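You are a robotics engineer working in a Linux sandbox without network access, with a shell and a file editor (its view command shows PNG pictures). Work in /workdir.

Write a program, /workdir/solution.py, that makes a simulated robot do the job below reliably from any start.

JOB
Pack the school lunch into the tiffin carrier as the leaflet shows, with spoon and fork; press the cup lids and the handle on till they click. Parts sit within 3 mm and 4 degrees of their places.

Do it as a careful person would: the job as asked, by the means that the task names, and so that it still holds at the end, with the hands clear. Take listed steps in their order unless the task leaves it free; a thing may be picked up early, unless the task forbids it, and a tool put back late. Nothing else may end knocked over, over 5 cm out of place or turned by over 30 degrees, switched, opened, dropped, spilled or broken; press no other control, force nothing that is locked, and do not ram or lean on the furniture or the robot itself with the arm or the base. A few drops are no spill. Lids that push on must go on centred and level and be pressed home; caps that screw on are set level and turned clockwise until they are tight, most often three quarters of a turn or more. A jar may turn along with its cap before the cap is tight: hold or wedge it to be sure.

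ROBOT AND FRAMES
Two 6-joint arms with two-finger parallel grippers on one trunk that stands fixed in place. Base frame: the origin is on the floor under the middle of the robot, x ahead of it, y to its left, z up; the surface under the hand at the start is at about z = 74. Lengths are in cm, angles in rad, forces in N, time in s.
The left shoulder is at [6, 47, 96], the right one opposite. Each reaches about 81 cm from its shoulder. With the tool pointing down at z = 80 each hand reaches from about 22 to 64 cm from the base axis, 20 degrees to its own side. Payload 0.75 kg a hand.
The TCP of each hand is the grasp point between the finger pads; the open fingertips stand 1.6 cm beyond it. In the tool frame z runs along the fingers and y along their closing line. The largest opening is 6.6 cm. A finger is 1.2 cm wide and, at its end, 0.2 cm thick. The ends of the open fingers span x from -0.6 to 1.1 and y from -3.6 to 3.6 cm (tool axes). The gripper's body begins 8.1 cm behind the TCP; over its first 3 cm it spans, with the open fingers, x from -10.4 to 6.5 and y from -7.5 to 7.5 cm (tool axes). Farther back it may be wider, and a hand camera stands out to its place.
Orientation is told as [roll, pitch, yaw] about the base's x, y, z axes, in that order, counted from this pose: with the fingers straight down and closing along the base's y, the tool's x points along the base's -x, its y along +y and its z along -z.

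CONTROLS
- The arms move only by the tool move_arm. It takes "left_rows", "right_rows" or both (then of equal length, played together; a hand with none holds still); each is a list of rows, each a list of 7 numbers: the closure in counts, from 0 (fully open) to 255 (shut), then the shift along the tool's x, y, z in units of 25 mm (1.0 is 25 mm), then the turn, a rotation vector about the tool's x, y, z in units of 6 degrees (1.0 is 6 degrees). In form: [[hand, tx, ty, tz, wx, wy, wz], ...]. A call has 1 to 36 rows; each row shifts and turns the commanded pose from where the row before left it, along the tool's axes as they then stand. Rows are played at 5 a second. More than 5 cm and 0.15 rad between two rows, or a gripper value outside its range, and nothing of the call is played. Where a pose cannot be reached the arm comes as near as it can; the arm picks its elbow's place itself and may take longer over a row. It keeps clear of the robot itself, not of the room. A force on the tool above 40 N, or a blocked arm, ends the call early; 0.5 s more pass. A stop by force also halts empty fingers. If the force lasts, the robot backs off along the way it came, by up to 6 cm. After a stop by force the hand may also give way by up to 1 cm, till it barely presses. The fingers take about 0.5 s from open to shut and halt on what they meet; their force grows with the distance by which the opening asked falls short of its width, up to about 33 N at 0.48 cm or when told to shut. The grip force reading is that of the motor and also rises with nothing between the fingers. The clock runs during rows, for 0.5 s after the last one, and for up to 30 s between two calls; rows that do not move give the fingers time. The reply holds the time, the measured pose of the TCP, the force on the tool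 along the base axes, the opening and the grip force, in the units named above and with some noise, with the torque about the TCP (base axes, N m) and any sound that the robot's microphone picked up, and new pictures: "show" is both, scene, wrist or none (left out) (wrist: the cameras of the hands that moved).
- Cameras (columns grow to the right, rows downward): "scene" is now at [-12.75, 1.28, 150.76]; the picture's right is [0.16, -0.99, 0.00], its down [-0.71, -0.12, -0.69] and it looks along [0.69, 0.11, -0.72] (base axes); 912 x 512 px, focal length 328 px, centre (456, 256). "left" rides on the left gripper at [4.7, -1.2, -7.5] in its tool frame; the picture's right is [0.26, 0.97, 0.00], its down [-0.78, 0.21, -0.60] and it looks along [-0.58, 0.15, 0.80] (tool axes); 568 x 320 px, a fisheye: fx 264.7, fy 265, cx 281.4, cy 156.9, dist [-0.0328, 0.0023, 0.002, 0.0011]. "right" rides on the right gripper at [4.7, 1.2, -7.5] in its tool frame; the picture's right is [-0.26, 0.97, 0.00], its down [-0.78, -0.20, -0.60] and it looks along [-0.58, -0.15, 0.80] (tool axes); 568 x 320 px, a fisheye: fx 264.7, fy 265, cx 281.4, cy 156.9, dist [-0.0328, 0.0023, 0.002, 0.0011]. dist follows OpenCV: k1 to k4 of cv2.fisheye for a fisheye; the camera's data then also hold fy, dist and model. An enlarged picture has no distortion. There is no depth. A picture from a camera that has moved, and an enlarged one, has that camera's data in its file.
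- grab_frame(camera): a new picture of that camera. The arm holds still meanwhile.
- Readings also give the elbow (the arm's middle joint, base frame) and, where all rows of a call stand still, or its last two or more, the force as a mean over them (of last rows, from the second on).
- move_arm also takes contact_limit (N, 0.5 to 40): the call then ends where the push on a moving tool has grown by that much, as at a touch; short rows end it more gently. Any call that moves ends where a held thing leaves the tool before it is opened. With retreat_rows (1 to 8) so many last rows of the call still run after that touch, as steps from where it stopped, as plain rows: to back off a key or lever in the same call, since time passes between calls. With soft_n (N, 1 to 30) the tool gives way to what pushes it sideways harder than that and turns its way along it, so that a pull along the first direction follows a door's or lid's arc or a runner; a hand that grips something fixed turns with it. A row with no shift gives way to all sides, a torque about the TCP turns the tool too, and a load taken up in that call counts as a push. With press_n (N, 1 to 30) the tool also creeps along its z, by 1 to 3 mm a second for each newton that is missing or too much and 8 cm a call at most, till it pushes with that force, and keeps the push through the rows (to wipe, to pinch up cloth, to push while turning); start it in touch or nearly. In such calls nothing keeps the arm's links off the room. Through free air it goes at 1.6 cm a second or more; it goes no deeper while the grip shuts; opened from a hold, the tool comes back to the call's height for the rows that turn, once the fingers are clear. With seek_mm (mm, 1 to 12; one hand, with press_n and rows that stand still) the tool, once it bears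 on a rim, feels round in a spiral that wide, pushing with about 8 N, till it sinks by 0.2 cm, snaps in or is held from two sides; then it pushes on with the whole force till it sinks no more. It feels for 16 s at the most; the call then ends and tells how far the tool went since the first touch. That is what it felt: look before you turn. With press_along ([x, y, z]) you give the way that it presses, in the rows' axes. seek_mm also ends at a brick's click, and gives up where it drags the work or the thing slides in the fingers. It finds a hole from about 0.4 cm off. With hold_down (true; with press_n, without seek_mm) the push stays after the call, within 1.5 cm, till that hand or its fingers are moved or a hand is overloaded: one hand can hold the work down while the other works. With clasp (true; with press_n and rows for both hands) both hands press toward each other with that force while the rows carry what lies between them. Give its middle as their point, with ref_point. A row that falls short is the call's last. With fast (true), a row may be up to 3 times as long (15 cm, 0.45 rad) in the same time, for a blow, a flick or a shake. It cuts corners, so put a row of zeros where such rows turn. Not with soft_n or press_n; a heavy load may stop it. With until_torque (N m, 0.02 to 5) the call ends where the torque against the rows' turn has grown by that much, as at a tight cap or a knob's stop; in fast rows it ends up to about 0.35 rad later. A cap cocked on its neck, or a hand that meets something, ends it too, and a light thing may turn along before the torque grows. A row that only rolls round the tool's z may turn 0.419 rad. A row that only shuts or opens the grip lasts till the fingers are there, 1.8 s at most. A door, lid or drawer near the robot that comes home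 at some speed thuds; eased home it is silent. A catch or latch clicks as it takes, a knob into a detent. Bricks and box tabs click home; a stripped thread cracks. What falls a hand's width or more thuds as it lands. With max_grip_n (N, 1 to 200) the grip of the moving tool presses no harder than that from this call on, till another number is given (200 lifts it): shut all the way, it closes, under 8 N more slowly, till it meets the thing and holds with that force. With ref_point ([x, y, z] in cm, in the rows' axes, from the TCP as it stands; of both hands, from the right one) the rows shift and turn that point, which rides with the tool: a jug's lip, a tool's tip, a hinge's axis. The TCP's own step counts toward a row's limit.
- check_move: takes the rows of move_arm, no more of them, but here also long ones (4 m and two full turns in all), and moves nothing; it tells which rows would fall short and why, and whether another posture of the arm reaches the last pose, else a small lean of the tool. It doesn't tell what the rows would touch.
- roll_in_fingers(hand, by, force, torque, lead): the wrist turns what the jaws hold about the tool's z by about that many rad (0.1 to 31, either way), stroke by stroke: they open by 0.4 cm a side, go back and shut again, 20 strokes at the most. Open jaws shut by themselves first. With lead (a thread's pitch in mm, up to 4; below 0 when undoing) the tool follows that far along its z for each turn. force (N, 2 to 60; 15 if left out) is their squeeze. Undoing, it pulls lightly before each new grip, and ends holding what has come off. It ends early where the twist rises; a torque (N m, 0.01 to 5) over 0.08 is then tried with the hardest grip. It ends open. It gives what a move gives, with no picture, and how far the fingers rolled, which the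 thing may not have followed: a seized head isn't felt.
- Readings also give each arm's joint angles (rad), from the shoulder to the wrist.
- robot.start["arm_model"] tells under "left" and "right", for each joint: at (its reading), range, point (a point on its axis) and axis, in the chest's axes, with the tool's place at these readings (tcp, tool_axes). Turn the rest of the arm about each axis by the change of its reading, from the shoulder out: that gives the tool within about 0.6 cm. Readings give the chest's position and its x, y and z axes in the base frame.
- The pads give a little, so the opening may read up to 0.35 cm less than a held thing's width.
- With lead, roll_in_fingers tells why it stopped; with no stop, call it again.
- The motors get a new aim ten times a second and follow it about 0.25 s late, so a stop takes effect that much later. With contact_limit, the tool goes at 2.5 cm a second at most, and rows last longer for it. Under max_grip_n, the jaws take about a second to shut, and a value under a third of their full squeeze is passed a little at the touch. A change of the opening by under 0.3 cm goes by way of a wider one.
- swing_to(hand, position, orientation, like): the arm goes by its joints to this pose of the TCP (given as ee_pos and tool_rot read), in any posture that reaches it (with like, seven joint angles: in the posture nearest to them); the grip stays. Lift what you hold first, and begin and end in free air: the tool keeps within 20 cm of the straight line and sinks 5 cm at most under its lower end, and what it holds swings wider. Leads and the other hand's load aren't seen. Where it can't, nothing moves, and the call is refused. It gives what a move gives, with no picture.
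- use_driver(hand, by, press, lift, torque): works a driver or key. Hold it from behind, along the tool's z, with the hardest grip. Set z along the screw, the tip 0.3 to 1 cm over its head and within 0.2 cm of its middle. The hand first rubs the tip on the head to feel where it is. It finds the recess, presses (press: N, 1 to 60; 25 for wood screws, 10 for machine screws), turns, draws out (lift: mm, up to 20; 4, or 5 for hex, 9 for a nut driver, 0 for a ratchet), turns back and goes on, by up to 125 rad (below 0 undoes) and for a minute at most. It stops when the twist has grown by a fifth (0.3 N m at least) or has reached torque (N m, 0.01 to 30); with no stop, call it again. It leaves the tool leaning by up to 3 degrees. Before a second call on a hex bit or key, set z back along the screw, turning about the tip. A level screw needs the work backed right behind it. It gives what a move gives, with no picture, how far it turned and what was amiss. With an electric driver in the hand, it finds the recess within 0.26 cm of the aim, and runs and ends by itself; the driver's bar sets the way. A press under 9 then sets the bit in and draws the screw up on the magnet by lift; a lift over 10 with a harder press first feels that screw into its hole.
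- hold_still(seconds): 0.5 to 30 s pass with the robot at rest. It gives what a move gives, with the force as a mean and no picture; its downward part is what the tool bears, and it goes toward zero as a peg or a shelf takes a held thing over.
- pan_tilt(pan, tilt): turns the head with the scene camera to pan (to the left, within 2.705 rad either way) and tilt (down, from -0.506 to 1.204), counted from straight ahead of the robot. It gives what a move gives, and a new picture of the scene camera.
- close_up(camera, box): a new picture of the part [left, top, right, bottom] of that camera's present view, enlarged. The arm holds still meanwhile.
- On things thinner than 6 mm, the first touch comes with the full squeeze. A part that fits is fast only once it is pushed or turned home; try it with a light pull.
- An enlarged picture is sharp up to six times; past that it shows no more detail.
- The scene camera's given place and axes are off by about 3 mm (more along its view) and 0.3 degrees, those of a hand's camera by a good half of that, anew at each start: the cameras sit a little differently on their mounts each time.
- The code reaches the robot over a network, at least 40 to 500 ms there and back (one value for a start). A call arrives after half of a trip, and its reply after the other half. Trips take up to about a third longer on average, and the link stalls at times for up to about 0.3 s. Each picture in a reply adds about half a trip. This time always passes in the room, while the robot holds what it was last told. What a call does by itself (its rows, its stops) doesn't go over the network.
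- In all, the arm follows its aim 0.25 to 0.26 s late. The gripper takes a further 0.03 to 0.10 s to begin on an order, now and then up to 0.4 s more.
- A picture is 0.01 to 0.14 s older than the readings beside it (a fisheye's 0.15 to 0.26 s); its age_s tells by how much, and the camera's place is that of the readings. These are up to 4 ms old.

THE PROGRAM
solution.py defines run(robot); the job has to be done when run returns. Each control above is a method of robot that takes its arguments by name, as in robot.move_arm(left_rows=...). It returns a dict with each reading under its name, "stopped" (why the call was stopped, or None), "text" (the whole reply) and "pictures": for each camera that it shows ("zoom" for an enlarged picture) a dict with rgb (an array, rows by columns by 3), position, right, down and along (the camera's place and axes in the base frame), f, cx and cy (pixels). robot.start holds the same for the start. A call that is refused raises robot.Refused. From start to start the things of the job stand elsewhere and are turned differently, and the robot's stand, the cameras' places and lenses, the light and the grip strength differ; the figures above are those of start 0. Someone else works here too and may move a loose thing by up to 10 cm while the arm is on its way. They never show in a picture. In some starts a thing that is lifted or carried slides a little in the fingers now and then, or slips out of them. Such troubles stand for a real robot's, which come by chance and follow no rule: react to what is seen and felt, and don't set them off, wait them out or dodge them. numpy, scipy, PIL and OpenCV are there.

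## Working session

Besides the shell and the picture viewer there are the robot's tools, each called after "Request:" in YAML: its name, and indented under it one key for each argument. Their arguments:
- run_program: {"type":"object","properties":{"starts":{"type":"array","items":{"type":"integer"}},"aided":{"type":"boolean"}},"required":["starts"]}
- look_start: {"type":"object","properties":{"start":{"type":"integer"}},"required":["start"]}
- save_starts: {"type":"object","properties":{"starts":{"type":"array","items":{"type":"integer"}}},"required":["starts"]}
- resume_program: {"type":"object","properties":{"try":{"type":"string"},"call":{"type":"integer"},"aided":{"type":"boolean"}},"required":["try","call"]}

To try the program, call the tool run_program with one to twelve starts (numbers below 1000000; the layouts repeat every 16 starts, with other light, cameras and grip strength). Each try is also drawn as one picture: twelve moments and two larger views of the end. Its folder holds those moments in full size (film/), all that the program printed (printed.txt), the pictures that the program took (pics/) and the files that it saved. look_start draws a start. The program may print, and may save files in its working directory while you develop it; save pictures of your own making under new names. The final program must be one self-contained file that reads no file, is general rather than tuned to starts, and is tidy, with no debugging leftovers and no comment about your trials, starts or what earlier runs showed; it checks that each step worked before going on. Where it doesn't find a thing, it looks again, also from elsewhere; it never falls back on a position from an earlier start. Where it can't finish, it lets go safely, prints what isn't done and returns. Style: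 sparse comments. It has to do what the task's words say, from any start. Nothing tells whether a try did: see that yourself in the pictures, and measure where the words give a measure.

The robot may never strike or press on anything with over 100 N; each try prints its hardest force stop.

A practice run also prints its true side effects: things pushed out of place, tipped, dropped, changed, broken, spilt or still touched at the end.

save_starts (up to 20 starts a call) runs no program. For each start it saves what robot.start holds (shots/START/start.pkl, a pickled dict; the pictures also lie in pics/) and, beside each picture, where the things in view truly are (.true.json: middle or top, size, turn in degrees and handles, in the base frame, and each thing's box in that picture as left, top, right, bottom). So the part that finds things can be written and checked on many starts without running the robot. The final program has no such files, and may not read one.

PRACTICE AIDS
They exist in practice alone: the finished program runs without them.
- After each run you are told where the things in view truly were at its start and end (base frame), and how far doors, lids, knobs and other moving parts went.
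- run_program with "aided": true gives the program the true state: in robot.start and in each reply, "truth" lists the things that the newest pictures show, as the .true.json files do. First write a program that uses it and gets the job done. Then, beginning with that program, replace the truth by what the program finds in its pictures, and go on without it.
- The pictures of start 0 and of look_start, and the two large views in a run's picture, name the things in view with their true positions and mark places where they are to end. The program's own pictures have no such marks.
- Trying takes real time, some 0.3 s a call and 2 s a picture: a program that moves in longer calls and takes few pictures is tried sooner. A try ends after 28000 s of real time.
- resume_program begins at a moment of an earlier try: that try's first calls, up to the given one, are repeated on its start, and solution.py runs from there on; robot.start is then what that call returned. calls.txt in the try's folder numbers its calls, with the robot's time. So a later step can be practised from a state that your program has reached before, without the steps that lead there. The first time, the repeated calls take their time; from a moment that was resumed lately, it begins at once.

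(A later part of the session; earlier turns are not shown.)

```bash
cd /workdir && ls -R src dev | head -50 && cat src/a_geom.py
```

```text
dev:
cal2.pkl
cal6.pkl
calb2.pkl
calb6.pkl
leaf.png
leafmos.png
meas.py
probe_base.py
rec.py
t1.py
t2.py
t3.py
t4.py
t5.py
t6.py
t7.py
t8.py
util.py
vis0.py

src:
a_geom.py
b_arm.py
"""Packs the tiffin carrier as its leaflet shows. Lengths are in cm, angles in rad; poses are 4 x 4 matrices."""
import itertools

import cv2
import numpy as np
from scipy.optimize import least_squares
from scipy.spatial import ConvexHull, cKDTree
from scipy.spatial.transform import Rotation

TABLE = 74.0
DOWN = np.diag([-1.0, 1.0, -1.0, 1.0])
UP = np.array([0.0, 0.0, 1.0])


class Trouble(Exception):
    """A step that did not work and may be tried again."""


class GiveUp(Exception):
    """A step that cannot be done."""


def shift(x=0.0, y=0.0, z=0.0):
    T = np.eye(4)
    T[:3, 3] = x, y, z
    return T


def turn(axis, angle):
    T = np.eye(4)
    i, j = (axis + 1) % 3, (axis + 2) % 3
    T[i, i] = T[j, j] = np.cos(angle)
    T[j, i] = np.sin(angle)
    T[i, j] = -T[j, i]
    return T


def twist(x):
    """The pose for a shift and a rotation vector."""
    T = shift(*x[:3])
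    T[:3, :3] = cv2.Rodrigues(np.array(x[3:6], float))[0]
    return T


def untwist(T):
    return np.r_[T[:3, 3], Rotation.from_matrix(T[:3, :3]).as_rotvec()]


def inv(T):
    out = np.eye(4)
    out[:3, :3] = T[:3, :3].T
    out[:3, 3] = -T[:3, :3].T @ T[:3, 3]
    return out


def apply(T, points):
    return np.asarray(points, float) @ T[:3, :3].T + T[:3, 3]


def flat(x, y, z=TABLE, yaw=0.0):
    return shift(x, y, z) @ turn(2, yaw)


def yaw_of(T):
    return np.arctan2(T[1, 0], T[0, 0])


def lean_of(T):
    return np.arccos(np.clip(T[2, 2], -1, 1))


def level(T):
    return flat(*T[:3, 3], yaw_of(T))


def wrap(angle, period=2 * np.pi):
    return (angle + period / 2) % period - period / 2


def unit(v):
    return v / (np.linalg.norm(v, axis=-1, keepdims=True) + 1e-12)


def apart(A, B):
    return np.linalg.norm(A[:2, 3] - B[:2, 3])


def between(A, B, step=1.0, angle=0.08):
    """Poses on the straight way from A (left out) to B."""
    x = untwist(inv(A) @ B)
    n = int(max(np.linalg.norm(x[:3]) / step, np.linalg.norm(x[3:]) / angle)) + 1
    return [A @ twist(x * i / n) for i in range(1, n + 1)]
```

```bash
cd /workdir && cat src/b_arm.py && cat dev/rec.py && cat dev/util.py && cat dev/probe_base.py
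```

```text
# ---------------------------------------------------------------- arms

FULL_GAP = 6.6
DEAD_BAND = np.array([4.0, 10.0, 8.0, 2.0, 3.0, 4.0]) * 1e-3
# Unknowns of an arm: joint zeros, base shift and tilt, camera shift and turn.
ARM_SPREAD = np.r_[0.04, 0.02, 0.02, 0.07, 0.07, 0.07, 1.2, 1.2, 0.6, 0.004, 0.004, 1e-5, [0.17] * 3, [0.003] * 3]


class Link:
    """The robot, with its newest readings and the sounds heard."""

    def __init__(self, robot):
        self.robot = robot
        self.now = robot.start
        self.heard = ""

    def call(self, name, **arguments):
        try:
            reply = getattr(self.robot, name)(**arguments)
        except self.robot.Refused as why:
            raise Trouble(f"{name} was refused: {why}")
        if "left_ee_pos" in reply:
            self.now = reply
        self.heard += " ".join(line for line in reply["text"].lower().splitlines() if "sound" in line or "click" in line)
        return reply


class Arm:
    def __init__(self, link, side):
        self.link, self.side = link, side
        self.sign = 1 if side == "right" else -1
        model = link.now["arm_model"][side]
        points = np.array(model["point"])
        self.shoulder = points[1] + link.now["chest position"]
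        self.upper = np.linalg.norm(points[3] - points[1])
        self.fore = np.linalg.norm(points[5] - points[3])
        self.hand = np.linalg.norm(model["tcp"] - points[5])
        reach = points[3] - points[1]
        self.crook = np.arccos(reach[2] / self.upper) - model["at"][1]
        self.limits = np.delete(model["range"], 2, 0)
        self.mount = inv(self.read_pose()) @ camera_pose(link.now["pictures"][side])
        self.errors = np.zeros(len(ARM_SPREAD))
        self.aim = self.read_pose()
        self.aim_known = False
        self.slack = np.zeros(6)
        self.bias = np.zeros(6)
        self.goal = self.read_joints()
        self.closure = 0
        self.load = None

    def reading(self, name):
        return self.link.now[f"{self.side}_{name}"]

    @property
    def gap(self):
        return self.reading("finger_gap")

    def read_pose(self):
        T = shift(*self.reading("ee_pos"))
        T[:3, :3] = Rotation.from_euler("xyz", self.reading("tool_rot")).as_matrix()
        return T @ DOWN

    def read_joints(self):
        q = np.delete(self.reading("joint angles"), 2)
        fine = self.solve(self.read_pose())
        return fine if fine is not None and np.abs(fine - q).max() < 0.02 else q

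    def chain(self, q):
        """Elbow, wrist and tool frames for these joint angles."""
        s = self.sign
        elbow = shift(*self.shoulder) @ turn(2, s * q[0]) @ turn(1, q[1] + self.crook) @ shift(z=self.upper)
        wrist = elbow @ turn(1, q[2] - self.crook) @ shift(z=self.fore) @ turn(2, s * q[3])
        return elbow, wrist, wrist @ turn(1, q[4]) @ turn(2, s * q[5]) @ shift(z=self.hand)

    def solve(self, T):
        w = T[:3, 3] - T[:3, 2] * self.hand - self.shoulder
        cos = (w @ w - self.upper ** 2 - self.fore ** 2) / (2 * self.upper * self.fore)
        if abs(cos) >= 1:
            return None
        bend, waist = np.arccos(cos), np.arctan2(w[1], w[0])
        rise = np.arctan2(np.hypot(w[0], w[1]), w[2]) - np.arctan2(self.fore * np.sin(bend), self.upper + self.fore * cos)
        M = (turn(2, waist) @ turn(1, rise + bend)).T @ T
        return np.array([self.sign * waist, rise - self.crook, bend + self.crook, self.sign * np.arctan2(M[1, 2], M[0, 2]),
                         np.arccos(np.clip(M[2, 2], -1, 1)), self.sign * np.arctan2(M[2, 1], -M[2, 0])])

    def base(self, errors):
        return shift(*self.shoulder) @ twist(errors[6:12]) @ shift(*-self.shoulder)

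    def pose(self, q=None, errors=None):
        """Where the tool truly is."""
        q = self.read_joints() if q is None else q
        errors = self.errors if errors is None else errors
        return self.base(errors) @ self.chain(q + errors[:6])[2]

    def eye(self, errors=None):
        return self.mount @ twist((self.errors if errors is None else errors)[12:])

    def joints(self, T, bend=0.3):
        """Joint readings that put the tool truly at T; None if that is out of easy reach."""
        q = self.solve(inv(self.base(self.errors)) @ T)
        if q is None:
            return None
        q = q - self.errors[:6]
        inside = (q > self.limits[:, 0] + 0.08).all() and (q < self.limits[:, 1] - 0.08).all()
        return q if inside and q[2] - self.crook > bend and q[4] > 0.3 and abs(q[3]) < 1.7 else None

    def sag(self, q):
        fore = 0.0105 * np.sin(q[1] + q[2])
        return np.array([0, 0.75 * fore + 0.013 * np.sin(q[1] + self.crook), fore, 0, 0, 0])

    def rows(self, poses, closure):
        rows = []
        for T in poses:
            x = untwist(inv(self.aim) @ T)
            rows.append([closure, *map(float, x[:3] / 2.5), *map(float, x[3:] / np.radians(6))])
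            self.aim = T
        return rows

    def send(self, poses, rest=1, **options):
        rows = self.rows(poses, self.closure) + [[self.closure] + [0.0] * 6] * rest
        for i in range(0, len(rows), 36):
            reply = self.link.call("move_arm", **{f"{self.side}_rows": rows[i:i + 36]}, **options)
            if reply["stopped"]:
                self.forget_aim()
                return reply["stopped"]
        return None

    def forget_aim(self):
        self.goal = self.read_joints()
        self.slack[:] = 0
        self.bias[:] = 0
        self.aim = self.chain(self.goal - self.sag(self.goal))[2]
        self.aim_known = False

    def command(self, q):
        """The pose to ask for so that the joints come to rest at q, in spite of sag and friction."""
        self.slack = np.clip(self.slack + (q - self.goal) / 0.001, -1, 1)
        self.goal = q
        return self.chain(q - self.sag(q) + self.bias + self.slack * DEAD_BAND)[2]

    def follow(self, path, speed=3.0, rest=1, **options):
        """Plays a path of joint angles, at about `speed` cm a row, with an easy start and end."""
        path = np.array([self.goal, *path])
        tools = [self.chain(q)[2] for q in path]
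        steps = [untwist(inv(A) @ B) for A, B in zip(tools, tools[1:])]
        cost = [max(np.linalg.norm(x[:3]) / speed, np.linalg.norm(x[3:]) / min(0.11, 0.05 * speed), 1e-6) for x in steps]
        along = np.r_[0, np.cumsum(cost)]
        n = int(along[-1] + (1.5 if along[-1] > 1 else 0)) + 1
        pace = np.minimum(np.minimum(np.arange(n), np.arange(n)[::-1]) * 0.45 + 0.4, 1)
        marks = np.cumsum(pace) / pace.sum() * along[-1]
        knots = np.column_stack([np.interp(marks, along, column) for column in path.T])
        return self.send([self.command(q) for q in knots], rest, **options)

    def line(self, T, start=None):
        start = self.pose(self.goal) if start is None else start
        path = [self.joints(P, 0.15) for P in between(start, T)]
        if any(q is None for q in path) or np.abs(np.diff([self.joints(start, 0.1), *path], axis=0)).max() > 0.6:
            raise Trouble("a straight move is out of reach")
        return path

    def move(self, T, speed=1.5, rest=1, **options):
        stop = self.follow(self.line(T), speed, rest, **options)
        if stop:
            raise Trouble(f"the {self.side} arm was stopped: {stop}")

    def miss(self, T, point=(0, 0, 0)):
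        now = self.pose()
        return apply(T, point) - apply(now, point), untwist(T @ inv(now))[3:]

    def settle(self, T, point=(0, 0, 0), close=0.05, height=0.1, angle=0.012, tries=8):
        """Corrects by the readings till the tool's `point` is where T has it."""
        for _ in range(tries):
            off, tilt = self.miss(T, point)
            if np.linalg.norm(off[:2]) < close and abs(off[2]) < height and np.linalg.norm(tilt) < angle:
                return True
            wanted, q = self.joints(T, 0.1), self.read_joints()
            if wanted is None:
                raise Trouble("a pose is out of reach")
            self.bias += np.clip(self.goal - q, -0.02, 0.02) * 0.8
            self.goal = q
            stop = self.send([self.command(wanted)])
            if stop:
                raise Trouble(f"the {self.side} arm was stopped: {stop}")
        return False

    def anchor(self):
        """In free air: gives the arm a known aim again."""
        if not self.aim_known:
            self.swing(self.goal)

    def swing(self, q):
        self.goal = q
        self.slack[:] = 0
        self.bias[:] = 0
        self.aim = self.chain(q - self.sag(q))[2]
        rpy = Rotation.from_matrix((self.aim @ DOWN)[:3, :3]).as_euler("xyz")
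        self.link.call("swing_to", hand=self.side, position=self.aim[:3, 3].tolist(), orientation=rpy.tolist(),
                       like=np.insert(q, 2, 0).tolist())
        self.aim_known = True

    def open(self, gap=FULL_GAP):
        self.closure = int(np.clip(round(255 * (1 - gap / FULL_GAP)), 0, 255))
        self.send([], rest=2)

    def shut(self, force):
        self.closure = 255
        self.send([], rest=4, max_grip_n=force)


def camera_pose(picture):
    u, _, v = np.linalg.svd(np.column_stack([picture[k] for k in ("right", "down", "along")]))
    T = shift(*picture["position"])
    T[:3, :3] = u @ v
    return T


import pickle, time, traceback
LOG=[]
def _strip(r):
    r=dict(r); r['pictures']={c:{k:v for k,v in p.items() if k!='rgb'} for c,p in r.get('pictures',{}).items()}
    return r
class Rec:
    def __init__(s,robot): s.r=robot; s.start=robot.start; s.Refused=robot.Refused; s.n=0; LOG.append(('start',{},_strip(robot.start)))
    def __getattr__(s,name):
        def f(**k):
            s.n+=1
            r=getattr(s.r,name)(**k)
            LOG.append((name,k,_strip(r)))
            return r
        return f
def savelog(): pickle.dump(LOG,open('log.pkl','wb'))
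import json,glob,pickle,os,sys
import numpy as np, cv2
from PIL import Image
sys.path.insert(0,'/workdir/dev')
def loadpic(path):
    d=json.load(open(path.replace('.png','.json')))
    d={k:(np.array(v,float) if isinstance(v,list) else v) for k,v in d.items()}
    d['rgb']=np.array(Image.open(path).convert('RGB')); d['path']=path
    return d
def truth(s):
    T={}
    for c in ['scene','left','right']:
        for t in json.load(open(f'/workdir/shots/{s%16}/pics/000_{c}.true.json'))['things']:
            T[(t['name'],tuple(t['centre']))]=t
    return list(T.values())
def zooms(D):
    log=pickle.load(open(D+'/log.pkl','rb')); fs=sorted(glob.glob(D+'/pics/*_zoom.png'),key=lambda f:int(os.path.basename(f).split('_')[0])); out=[]; last=None;i=0
    for n,k,r in log:
        if 'left_ee_pos' in r: last=r
        if n=='close_up':
            p=loadpic(fs[i]); i+=1; p.update(r['pictures']['zoom']); p['cam']=k['camera']; p['state']=last; out.append(p)
    return out
import numpy as np, pickle
from scipy.spatial.transform import Rotation as Rot
R0=np.diag([-1.,1,-1])
def rpy2R(r): return Rot.from_euler('xyz',r).as_matrix()@R0
def R2rpy(R): return Rot.from_matrix(R@R0).as_euler('xyz')
LOG=[]
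class Rec:
    def __init__(s,robot): s.r=robot; s.last=robot.start; s.n=0; LOG.append(('start',{},strip(robot.start)))
    def __getattr__(s,name):
        def f(**k):
            s.n+=1
            r=getattr(s.r,name)(**k)
            LOG.append((name,k,strip(r)))
            if 'left_ee_pos' in r: s.last=r
            return r
        return f
def strip(r):
    r=dict(r); r['pictures']={c:{k:v for k,v in p.items() if k!='rgb'} for c,p in r.get('pictures',{}).items()}
    return r
def save(): pickle.dump(LOG,open('log.pkl','wb'))
def px(p,P):
    d=np.array(P)-p['position']
    return p['cx']+p['f']*(d@p['right'])/(d@p['along']), p['cy']+p['f']*(d@p['down'])/(d@p['along'])
def zoom(robot,p,P,w,h=None,cam='scene'):
    u,v=px(p,P); h=h or w*512/912
    return robot.close_up(camera=cam, box=[int(u-w/2),int(v-h/2),int(u+w/2),int(v+h/2)])
def Rz(a): c,s=np.cos(a),np.sin(a); return np.array([[c,-s,0],[s,c,0],[0,0,1.]])
def Ry(a): c,s=np.cos(a),np.sin(a); return np.array([[c,0,s],[0,1,0],[-s,0,c]])
def Rx(a): c,s=np.cos(a),np.sin(a); return np.array([[1,0,0],[0,c,-s],[0,s,c]])
SG={'left':-1,'right':1}
def fk(hand,q):
    s=SG[hand]; sh=np.array([6,-47.*s,96.])
    A=Rz(s*q[0]); B=A@Ry(q[1]); C=A@Ry(q[1]+q[2]); R=C@Rz(s*q[3])@Ry(q[4])@Rz(s*q[5])
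    return sh+B@[5.955,0,30]+C[:,2]*30+R[:,2]*19.97,R
def ik(hand,p,R):
    s=SG[hand]; w=np.array(p)-R[:,2]*19.97-[6,-47.*s,96.]
    az=np.arctan2(w[1],w[0]); d=np.linalg.norm(w); L1=np.hypot(5.955,30); L2=30; o=np.arctan2(5.955,30)
    c=(d*d-L1*L1-L2*L2)/(2*L1*L2)
    if abs(c)>0.985: return None
    e=np.arccos(c); q2=np.arctan2(np.hypot(w[0],w[1]),w[2])-np.arctan2(L2*np.sin(e),L1+L2*np.cos(e))-o
    M=(Rz(az)@Ry(q2+e+o)).T@R
    return np.array([s*az,q2,e+o,s*np.arctan2(M[1,2],M[0,2]),np.arccos(M[2,2]),s*np.arctan2(M[2,1],-M[2,0])])
def q6(r,hand): return np.delete(r[hand+'_joint angles'],2)
class Arm:
    def __init__(s,robot,hand): s.r=robot; s.h=hand; s.g=0
    def swing(s,p,R):
        r=s.r.swing_to(hand=s.h,position=list(map(float,p)),orientation=list(map(float,R2rpy(R)))); s.p=np.array(p,float); s.R=R; return r
    def play(s,poses,hold=0,**k):
        rows=[]
        for p,R in poses:
            rows.append([s.g]+list(s.R.T@(p-s.p)/2.5)+list(Rot.from_matrix(s.R.T@R).as_rotvec()/np.radians(6))); s.p,s.R=p,R
        rows+=[[s.g,0,0,0,0,0,0]]*hold
        rows=[[float(x) for x in r] for r in rows]
        while rows:
            r=s.r.move_arm(**{s.h+'_rows':rows[:36]},**k); rows=rows[36:]
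            if r['stopped']: print('STOP',r['stopped']); break
        return r
    def go(s,p,R=None,v=3,hold=1,**k):
        R=s.R if R is None else R; p=np.array(p,float)
        w=Rot.from_matrix(s.R.T@R).as_rotvec()
        n=int(max(np.linalg.norm(p-s.p)/v,np.linalg.norm(w)/0.14))+1
        return s.play([(s.p+(p-s.p)*(i/n),s.R@Rot.from_rotvec(w*i/n).as_matrix()) for i in range(1,n+1)],hold,**k)
    def goq(s,q,hold=1,**k):
        q0=ik(s.h,s.p,s.R); n=int(max(np.abs(q-q0)*[2,2,2,1.2,1.2,1.2])/0.1)+1
        return s.play([fk(s.h,q0+(q-q0)*i/n) for i in range(1,n+1)],hold,**k)
KD=np.array([-0.0328,0.0023,0.002,0.0011])
def fish(x,y):
    r=np.hypot(x,y)+1e-9; t=np.arctan(r); td=t*(1+KD@[t**2,t**4,t**6,t**8])
    return 281.4+264.7*x*td/r,156.9+265*y*td/r
def hand_zoom(robot,hand,x,y,half):
    u0,v0=fish(x-half,y); u1,v1=fish(x+half,y); v=int(np.clip((v0+v1)/2,0,310))
    return robot.close_up(camera=hand,box=[int(max(u0,0)),v,int(min(u1,568)),v+10])
CAMR={'left':np.array([[.2549,-.7762,-.5767],[.967,.205,.1514],[.0007,-.5963,.8028]]),'right':np.array([[-.2549,-.7762,-.5767],[.967,-.205,-.1514],[-.0007,-.5963,.8028]])}
CAMT={'left':np.array([4.68,-1.23,-7.53]),'right':np.array([4.68,1.23,-7.53])}
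def box_at(x,y,half):
    c=np.array(fish(x,y)); best=None
    def ext(w):
        pts=[]
        for u in (c[0]-w,c[0]+w):
            for v in (c[1]-2,c[1]+2):
                d=np.array([(u-281.4)/264.7,(v-156.9)/265]); td=np.linalg.norm(d)+1e-9; t=td*(1+.034*td*td); pts.append(d/td*np.tan(min(t,1.3)))
        return np.ptp(pts,axis=0).max()/2
    w=min(range(6,280),key=lambda w:abs(ext(w)-half))
    return [int(c[0]-w),int(c[1]-2),int(c[0]+w),int(c[1]+2)]
```

```bash
cd /workdir && cat dev/vis0.py && cat dev/meas.py && cat dev/t3.py && cat dev/t4.py && cat mont.py && cat shots/2/pics/000_scene.true.json | head -c 3500; ls runs
```

```text
from util import *
from probe_base import *
from scipy.optimize import least_squares
from scipy.ndimage import map_coordinates
class Cam:
    def __init__(s,p):
        R=np.column_stack([p['right'],p['down'],p['along']]); u,_,v=np.linalg.svd(R); s.R=u@v; s.t=np.array(p['position'],float)
        s.R_0,s.t_0=s.R.copy(),s.t.copy()
        s.f,s.c=p['f'],np.array([p['cx'],p['cy']]); s.rgb=p['rgb']; s.p=p
        s.lab=cv2.cvtColor(cv2.GaussianBlur(s.rgb.astype(np.float32)/255,(0,0),0.7),cv2.COLOR_RGB2Lab)
    def px(s,P,R=None,t=None):
        d=(np.asarray(P)-(s.t if t is None else t))@(s.R if R is None else R)
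        return s.c+s.f*d[...,:2]/np.maximum(d[...,2:],1e-3)
    def ray(s,uv):
        uv=np.asarray(uv,float); d=np.concatenate([(uv-s.c)/s.f,np.ones(uv.shape[:-1]+(1,))],-1); return d@s.R.T
    def on(s,uv,z):
        d=s.ray(uv); return s.t+d*((z-s.t[2])/d[...,2:])
    def top(s,z,x0,x1,y0,y1,k):
        X,Y=np.meshgrid(np.arange(x0,x1,1/k),np.arange(y0,y1,1/k),indexing='ij')
        uv=s.px(np.stack([X,Y,X*0+z],-1)).astype(np.float32)
        return cv2.remap(s.rgb,uv[...,0],uv[...,1],cv2.INTER_LINEAR)
def circle(c,r,z,n=60,a0=0,a1=2*np.pi,ry=None,yaw=0):
    a=a0+(a1-a0)*(np.arange(n)+.5)/n; ry=r if ry is None else ry
    P=np.stack([r*np.cos(a),ry*np.sin(a),a*0],1)@Rz(yaw).T+[c[0],c[1],z]
    T=np.stack([-r*np.sin(a),ry*np.cos(a),a*0],1)@Rz(yaw).T
    return P,T/np.linalg.norm(T,axis=1,keepdims=True)
def blobs(cam,z=76):
    im=cam.top(z,22,72,-25,68,6).astype(np.float32)
    ok=im.sum(2)>100
    tab=np.median(im[ok],0); im=im/tab*[165,152,128]
    hsv=cv2.cvtColor(np.clip(im/255,0,1).astype(np.float32),cv2.COLOR_RGB2HSV); H,S,V=hsv[...,0],hsv[...,1],hsv[...,2]
    out=[]
    for name,m,lo,hi in (('fritter',(H>10)&(H<33)&(S>.55)&(V>.2),6,16),('egg',(H>40)&(H<60)&(S>.45)&(V>.75),2.5,6),('sauce',((H<8)|(H>345))&(S>.3)&(V>.3),7,15)):
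        m=cv2.morphologyEx(m.astype(np.uint8),cv2.MORPH_OPEN,np.ones((3,3)))
        n,l,st,ce=cv2.connectedComponentsWithStats(m)
        for i in range(1,n):
            if lo<st[i,4]/36<hi and st[i,4]/(st[i,2]*st[i,3])>.65 and ok[cv2.dilate((l==i).astype(np.uint8),np.ones((5,5)))>0].all(): out.append((name,np.array([22+ce[i,1]/6,-25+ce[i,0]/6,z])))
    return out
def draw(cam,pts,path=None,k=1,col=(255,0,255),im=None):
    if im is None: im=cv2.resize(cam.rgb,None,fx=k,fy=k,interpolation=cv2.INTER_CUBIC)
    for u in cam.px(pts):
        u=(u+.5)*k-.5
        if 0<=u[0]<im.shape[1]-1 and 0<=u[1]<im.shape[0]-1: im[int(u[1]+.5),int(u[0]+.5)]=col
    if path: Image.fromarray(im).save(path)
    return im
def edges(cam,P,T,reach,step=.5):
    u=cam.px(P); d=cam.px(P+T*.01)-u; d/=np.linalg.norm(d,axis=1,keepdims=True)+1e-12; n=np.stack([d[:,1],-d[:,0]],1)
    s=np.arange(-reach,reach+.01,step)
    uv=(u[:,None]+n[:,None]*s[None,:,None]).astype(np.float32)
    prof=sum(cv2.remap(cam.lab,(uv[...,0]+d[:,:1]*k).astype(np.float32),(uv[...,1]+d[:,1:]*k).astype(np.float32),cv2.INTER_LINEAR,borderMode=cv2.BORDER_REPLICATE) for k in (-1,0,1))/3
    h,w=cam.rgb.shape[:2]
    ok=(u[:,0]>2)&(u[:,0]<w-3)&(u[:,1]>2)&(u[:,1]<h-3)&(((P-cam.t)@cam.R[:,2])>1)
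    return u,n,s,prof,ok
from t4 import *
O=pickle.load(open('calb2.pkl','rb')); M=mount(O[0])
X=fit(O,M,np.r_[[.1]*6,[.004]*3,[.2]*3,[1e-8]*4,[.01]*3,[.5]*3])
def tcam(path):
    c=Cam(loadpic(path)); R=c.R@M[0].T; p=c.t-R@M[1]
    o=dict(q=ik('left',p,R),st=dict(left_ee_pos=p,left_tool_rot=R2rpy(R))); c.R,c.t=pred(X,o,M); return c
def plane(c,o,a,b,ra,rb,k,step=1):
    a,b,o=map(np.array,(a,b,o)); A,B=np.meshgrid(np.arange(ra[0],ra[1],1/k),np.arange(rb[1],rb[0],-1/k))
    uv=c.px(o+A[...,None]*a+B[...,None]*b).astype(np.float32); im=cv2.remap(c.rgb,uv[...,0],uv[...,1],cv2.INTER_CUBIC)
    for x in np.arange(np.ceil(ra[0]),ra[1],step):
        im[::4,min(int(round((x-ra[0])*k)),im.shape[1]-1)]=(255,0,255); cv2.putText(im,'%g'%x,(int((x-ra[0])*k)+1,12),0,.4,(255,255,0))
    for y in np.arange(np.ceil(rb[0]),rb[1],step):
        im[min(int(round((rb[1]-y)*k)),im.shape[0]-1),::4]=(255,0,255); cv2.putText(im,'%g'%y,(0,int((rb[1]-y)*k)-2),0,.4,(255,255,0))
    return im
def sheet(rows,path='/workdir/pics/a.png'):
    R=[]
    for r in rows:
        h=max(i.shape[0] for i in r); R.append(np.hstack([np.pad(i,((0,h-i.shape[0]),(0,4),(0,0))) for i in r]))
    w=max(i.shape[1] for i in R); Image.fromarray(np.vstack([np.pad(i,((0,4),(0,w-i.shape[1]),(0,0))) for i in R])).save(path)
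if __name__=='__main__':
    C=lambda n: tcam(f'/workdir/runs/007_start2/pics/0{n}_zoom.png')
    h=Rz(np.radians(-100))
    sheet([[plane(C(24),[41.7,22,74.3],h[:,0],h[:,1],(-7.5,7.5),(-2,2),60),plane(C(32),[41.7,22,74],h[:,0],[0,0,1],(-7.5,7.5),(-.5,5.5),50)],
     [plane(C(20),[52.9,22.5,93.7],[0,-1,0],[1,0,0],(5,7.5),(-1.5,1.5),100),plane(C(18),[52.9,22.5,93.7],[0,-1,0],[1,0,0],(-7.5,-5),(-1.5,1.5),100),plane(C(20),[52.9,22.5,88],[0,-1,0],[1,0,0],(5.5,9),(-1.5,1.5),100),plane(C(18),[52.9,22.5,88],[0,-1,0],[1,0,0],(-9,-5.5),(-1.5,1.5),100),plane(C(25),[52.9,22.5,74.8],[0,-1,0],[1,0,0],(-7,7),(-7,0),35)],
     [plane(C(39),[52.9,22.5+6.35,0],[1,0,0],[0,0,1],(-2,2),(87,94.5),70),plane(C(39),[52.9,22.5+8.15,0],[1,0,0],[0,0,1],(-2,2),(82,89.5),70),plane(C(28),[52.0,22.5,0],[0,1,0],[0,0,1],(5,9),(84,94.5),50),plane(C(44),[35,-11.8,0],[1,0,0],[0,0,1],(-2,2),(78,88.5),50),plane(C(45),[41.4,-11.6,0],[1,0,0],[0,0,1],(-2,3),(78,88.5),50)]])
from vis0 import *
def model(TR,cam):
    L=[]
    for t in TR:
        c=t['centre']; n=t['name']; zt=t['foot_top_z'][1]
        if n.endswith('tin'): L.append(circle(c,5.78,zt,80)+('ridge',))
        if 'cup' in n: L.append(circle(c,2.15,zt,40)+('ridge',))
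        if 'egg' in n: L.append(circle(c,2.55,zt-.03,40,ry=2.05,yaw=np.radians(t['yaw']))+('step',))
        if 'frame' in n: L.append(circle(c,5.72,75.0,60)+('ridge',))
        if 'fritter' in n:
            S=np.array([1.72,1.72,1.5]); d=(np.array(c)-cam.t)/S; D=np.linalg.norm(d); d/=D
            e1=np.cross(d,[1,0.1,0]);e1/=np.linalg.norm(e1);e2=np.cross(d,e1);a=np.arange(30)/30*2*np.pi
            P=(np.outer(np.cos(a),e1)+np.outer(np.sin(a),e2))*np.sqrt(1-1/D**2)-d/D; T=(np.outer(-np.sin(a),e1)+np.outer(np.cos(a),e2))*S
            L.append((P*S+c,T/np.linalg.norm(T,axis=1,keepdims=True),'chroma'))
    return L
def upd(cam,x,R,t): return Rot.from_rotvec(x[:3]).as_matrix()@R,t+x[3:]
def refine(cam,TR,reaches=(8,5,3,2,2),prior=(0.1,2)):
    for reach in reaches:
        PP=[];UU=[];NN=[]
        for P,T,kind in model(TR,cam):
            u,n,s,prof,ok=edges(cam,P,T,reach+2)
            if kind=='ridge':
                L=prof[...,0]; sc=np.minimum(L[:,4:-4]-L[:,:-8],L[:,4:-4]-L[:,8:]); ss=s[4:-4]
                ok&=L.min(1)>14
            else:
                w=[1,1,1] if kind=='step' else [.1,1.5,1]
                sc=np.linalg.norm((prof[:,2:]-prof[:,:-2])*w,axis=2)[:,3:-3]; ss=s[4:-4]; ok&=prof[...,0].min(1)>14
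            i=np.clip(sc.argmax(1),1,len(ss)-2); r=np.arange(len(i)); a,b,c=sc[r,i-1],sc[r,i],sc[r,i+1]
            o=ss[i]+.5*np.clip(.5*(a-c)/np.minimum(a-2*b+c,-1e-6),-1,1); ok&=b>2.5
            PP.append(P[ok]);UU.append((u+n*o[:,None])[ok]);NN.append(n[ok])
        P,U,N=map(np.vstack,(PP,UU,NN)); R,t=cam.R,cam.t
        if len(P)<30: return None
        f=lambda x: np.r_[((cam.px(P,*upd(cam,x,R,t))-U)*N).sum(1),x[:3]/prior[0]*.3,x[3:]/prior[1]*.3]
        sol=least_squares(f,np.zeros(6),loss='cauchy',f_scale=max(.6,reach/5)); cam.R,cam.t=upd(cam,sol.x,R,t)
    r=f(sol.x)[:-6]; return len(P),np.mean(abs(r)<1),np.sqrt(np.diag(np.linalg.inv(sol.jac.T@sol.jac)))
def coarse(cam,TR):
    B=blobs(cam); O=[];U=[]
    for n,p in B:
        c=[t for t in TR if n in t['name']]; d=[np.linalg.norm(p[:2]-t['centre'][:2]) for t in c]
        if min(d)<4:
            t=c[int(np.argmin(d))]; O.append(t['centre'][:2]+[{'fritter':t['centre'][2],'egg':t['foot_top_z'][1],'sauce':76.7}[n]]); U.append(cam.px(p))
    if len(O)<2: return 0
    R,t=cam.R,cam.t;O=np.array(O);U=np.array(U)
    sol=least_squares(lambda x: np.r_[(cam.px(O,*upd(cam,x,R,t))-U).ravel(),x[:3]/.04,x[3:]/.7],np.zeros(6))
    cam.R,cam.t=upd(cam,sol.x,R,t); return len(O)
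if __name__=='__main__':
  for s in (2,6):
    Z=zooms(f'/workdir/runs/005_start{s}'); TR=truth(s); out=[]; ims=[]
    for p in Z[12:]:
        cam=Cam(p); n=coarse(cam,TR); res=refine(cam,TR) if n else None
        if not res: continue
        st=p['state']; w=Rot.from_matrix(cam.R@cam.R_0.T).as_rotvec(); tcp=np.array(st['left_ee_pos'])
        dt=cam.t+cam.R@cam.R_0.T@(tcp-cam.t_0)-tcp
        if s==2: print(n,res[0],round(res[1],2),np.round(tcp),np.round(q6(st,'left'),2),np.round(np.degrees(w),1),np.round(dt,2))
        out.append(dict(q=q6(st,'left'),R=cam.R,t=cam.t,R0=cam.R_0,t0=cam.t_0,n=res[0],inl=res[1],sd=res[2],st=st,path=p['path']))
        ims.append(draw(cam,np.vstack([m[0] for m in model(TR,cam)])))
    pickle.dump(out,open(f'cal{s}.pkl','wb'))
    if s==2: Image.fromarray(np.hstack(ims[:3])).save('/workdir/pics/a.png')
from t3 import *
def grav(hand,q):
    s=SG[hand]; A=Rz(s*q[0]); B=A@Ry(q[1]); C=A@Ry(q[1]+q[2]); D=C@Rz(s*q[3]); R=D@Ry(q[4])
    el=B@[5.955,0,30]; wr=el+C[:,2]*30
    ms=[(.8,el*.68),(.32,el+C[:,2]*13),(.41,el+C[:,2]*25),(.11,wr+R[:,2]*4.5),(.9,wr+R[:,2]*11)]
    t=lambda ax,o,i: sum(ax@np.cross(c-o,[0,0,-9.81*m]) for m,c in ms[i:])/100
    return np.array([0,t(A[:,1],0,0),t(A[:,1],el,1),t(s*C[:,2],el,2),t(D[:,1],wr,3),0])
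CT=np.array([4.7,-1.2,-7.5])
def mount(o):
    p,R=np.array(o['st']['left_ee_pos']),rpy2R(o['st']['left_tool_rot']); return R.T@o['R0'],R.T@(o['t0']-p)
def pred(x,o,M):
    p0,R0_=fk('left',o['q']); g=grav('left',o['q'])
    p,R=fk('left',o['q']+x[:6]+np.r_[0,x[12:16],0]*g)
    pr,Rr=np.array(o['st']['left_ee_pos']),rpy2R(o['st']['left_tool_rot'])
    Rb=Rot.from_rotvec(x[16:19]).as_matrix(); sh=np.array([6,47,96])
    Rt=Rb@R@R0_.T@Rr; pt=Rb@(p+pr-p0-sh)+sh+x[19:22]
    return Rt@Rot.from_rotvec(x[6:9]).as_matrix()@M[0],pt+Rt@(M[1]+x[9:12])
def resid(x,O,M):
    r=[]
    for o in O:
        R,t=pred(x,o,M); w=Rot.from_matrix(o['R']@R.T).as_rotvec(); c=t+np.array([0,0,76-t[2]])+[0,0,0]
        r.append(np.r_[w,o['t']+o['R']@R.T@(c-t)-c])
    return np.array(r)
def fit(O,M,sig):
    sol=least_squares(lambda x: np.r_[(resid(x*sig,O,M)/[.004,.004,.002,.05,.05,.1]).ravel(),x],np.zeros(22),loss='soft_l1'); return sol.x*sig
if __name__=='__main__':
  for s in (2,6):
    O=[o for o in pickle.load(open(f'cal{s}.pkl','rb')) if o['inl']>.75]; M=mount(O[0])
    if s==2: print(M, [np.round(fk('left',o['q'])[0]-o['st']['left_ee_pos'],2) for o in O[:4]])
    full=np.r_[[.1]*6,[.004]*3,[.2]*3,[.01,.01,.03,.03],[.01]*3,[.5]*3]
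    x=fit(O,M,full)
    Z=zooms(f'/workdir/runs/005_start{s}'); TR=truth(s); O=[]
    for p in Z[12:]:
        cam=Cam(p); st=p['state']; o=dict(q=q6(st,'left'),R0=cam.R_0,t0=cam.t_0,st=st,path=p['path'])
        cam.R,cam.t=pred(x,o,M); res=refine(cam,TR,(10,6,4,3,2,2),(.02,.5))
        if res and res[1]>.75 and res[0]>120: o.update(R=cam.R,t=cam.t,n=res[0],inl=res[1],sd=res[2]); O.append(o)
    pickle.dump(O,open(f'calb{s}.pkl','wb'))
    print(s,len(O))
    for name,m in (('off',[1]*12+[0]*10),('off+sag',[1]*16+[0]*6),('off+base',[1]*12+[0]*4+[1]*6),('all',[1]*22)):
        x=fit(O,M,full*(np.array(m)+1e-6)); r=resid(x,O,M)
        print(name,np.round(np.degrees(x[:6]),2),np.round(np.degrees(x[6:9]),2),np.round(x[9:12],2),np.round(x[12:16],4),np.round(np.degrees(x[16:19]),2),np.round(x[19:],2),'\n   rms',np.round(np.degrees(r[:,:3].std(0)),2),np.round(r[:,3:].std(0),2))
import sys
from PIL import Image, ImageDraw
def mont(files,out,cols=2,scale=1.0):
    ims=[Image.open(f).convert('RGB') for f in files]
    ims=[i.resize((int(i.width*scale),int(i.height*scale)),Image.LANCZOS) for i in ims]
    w=max(i.width for i in ims);h=max(i.height for i in ims)
    rows=(len(ims)+cols-1)//cols
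    M=Image.new('RGB',(w*cols,h*rows))
    for k,i in enumerate(ims):
        M.paste(i,((k%cols)*w,(k//cols)*h))
        ImageDraw.Draw(M).text(((k%cols)*w+3,(k//cols)*h+3),files[k].split('/')[-1],fill=(255,0,255))
    M.save(out)
if __name__=='__main__':
    mont(sys.argv[4:],sys.argv[1],int(sys.argv[2]),float(sys.argv[3]))
{"time_s": 0.0, "things": [{"name": "tiffin carrier frame", "centre": [52.9, 22.5, 83.8], "size": [16.3, 11.7, 19.7], "yaw": -90.0, "tilt": 0, "foot_top_z": [74.0, 93.7], "box": [387, 212, 456, 292]}, {"name": "noodle tin", "centre": [55.1, 38.8, 76.8], "size": [11.7, 11.7, 5.6], "yaw": 94.0, "tilt": 0, "foot_top_z": [74.0, 79.6], "box": [341, 230, 389, 275]}, {"name": "plain tin", "centre": [57.8, 54.4, 76.8], "size": [11.7, 11.7, 5.6], "yaw": 83.0, "tilt": 0, "foot_top_z": [74.0, 79.6], "box": [290, 217, 338, 259]}, {"name": "divided tin", "centre": [56.4, 5.9, 76.8], "size": [11.7, 11.7, 5.6], "yaw": 104.0, "tilt": 0, "foot_top_z": [74.0, 79.6], "box": [467, 244, 514, 290]}, {"name": "tiffin carrier lid", "centre": [59.3, -10.5, 75.4], "size": [11.7, 11.7, 2.8], "yaw": 102.0, "tilt": 0, "foot_top_z": [74.0, 76.8], "box": [532, 257, 578, 291]}, {"name": "boiled egg half", "centre": [34.5, 38.4, 75.3], "size": [5.1, 4.1, 1.9], "yaw": -90.0, "tilt": 0, "foot_top_z": [74.4, 76.3], "box": [325, 310, 348, 327]}, {"name": "boiled egg half", "centre": [35.9, 48.8, 75.3], "size": [5.1, 4.1, 1.9], "yaw": -148.0, "tilt": 0, "foot_top_z": [74.4, 76.3], "box": [288, 297, 307, 316]}, {"name": "sweet rice fritter", "centre": [31.1, 25.8, 75.4], "size": [3.5, 3.5, 2.9], "yaw": -62.0, "tilt": 0, "foot_top_z": [74.0, 76.9], "box": [377, 333, 393, 349]}, {"name": "sweet rice fritter", "centre": [29.2, 42.3, 75.6], "size": [3.5, 3.5, 2.9], "yaw": 97.0, "tilt": 11, "foot_top_z":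 [73.8, 77.4], "box": [303, 328, 320, 344]}, {"name": "sweet rice fritter", "centre": [32.7, 60.1, 75.4], "size": [3.5, 3.5, 2.9], "yaw": -64.0, "tilt": 0, "foot_top_z": [74.0, 76.9], "box": [239, 303, 256, 318]}, {"name": "sweet rice fritter", "centre": [63.2, 20.8, 75.4], "size": [3.5, 3.5, 2.9], "yaw": -119.0, "tilt": 0, "foot_top_z": [74.0, 76.9], "box": [433, 239, 446, 251]}, {"name": "stew cup", "centre": [42.6, 10.3, 75.5], "size": [4.4, 4.4, 3.1], "yaw": 68.0, "tilt": 0, "foot_top_z": [74.0, 77.1], "box": [454, 299, 473, 321]}, {"name": "sauce cup", "centre": [43.8, -0.3, 75.5], "size": [4.4, 4.4, 3.1], "yaw": 78.0, "tilt": 0, "foot_top_z": [74.0, 77.1], "box": [500, 302, 520, 325]}, {"name": "tiffin spoon", "centre": [35.0, -11.8, 81.1], "size": [0.5, 2.8, 13.0], "yaw": -88.0, "tilt": 2, "foot_top_z": [74.6, 87.6], "box": [558, 320, 573, 352]}, {"name": "tiffin fork", "centre": [41.4, -11.6, 81.1], "size": [0.3, 2.2, 13.0], "yaw": -88.0, "tilt": 2, "foot_top_z": [74.6, 87.6], "box": [558, 292, 571, 327]}, {"name": "carrier handle", "centre": [41.7, 22.0, 76.4], "size": [13.8, 2.6, 4.8], "yaw": -100.0, "tilt": 0, "foot_top_z": [74.0, 78.8], "box": [387, 292, 443, 322]}]}002_start2
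003_start0
003_start1
003_start3
003_start4
003_start5
003_start6
003_start7
003_start8
004_start2
005_start2
005_start6
006_start2
007_start2
008_start2
```

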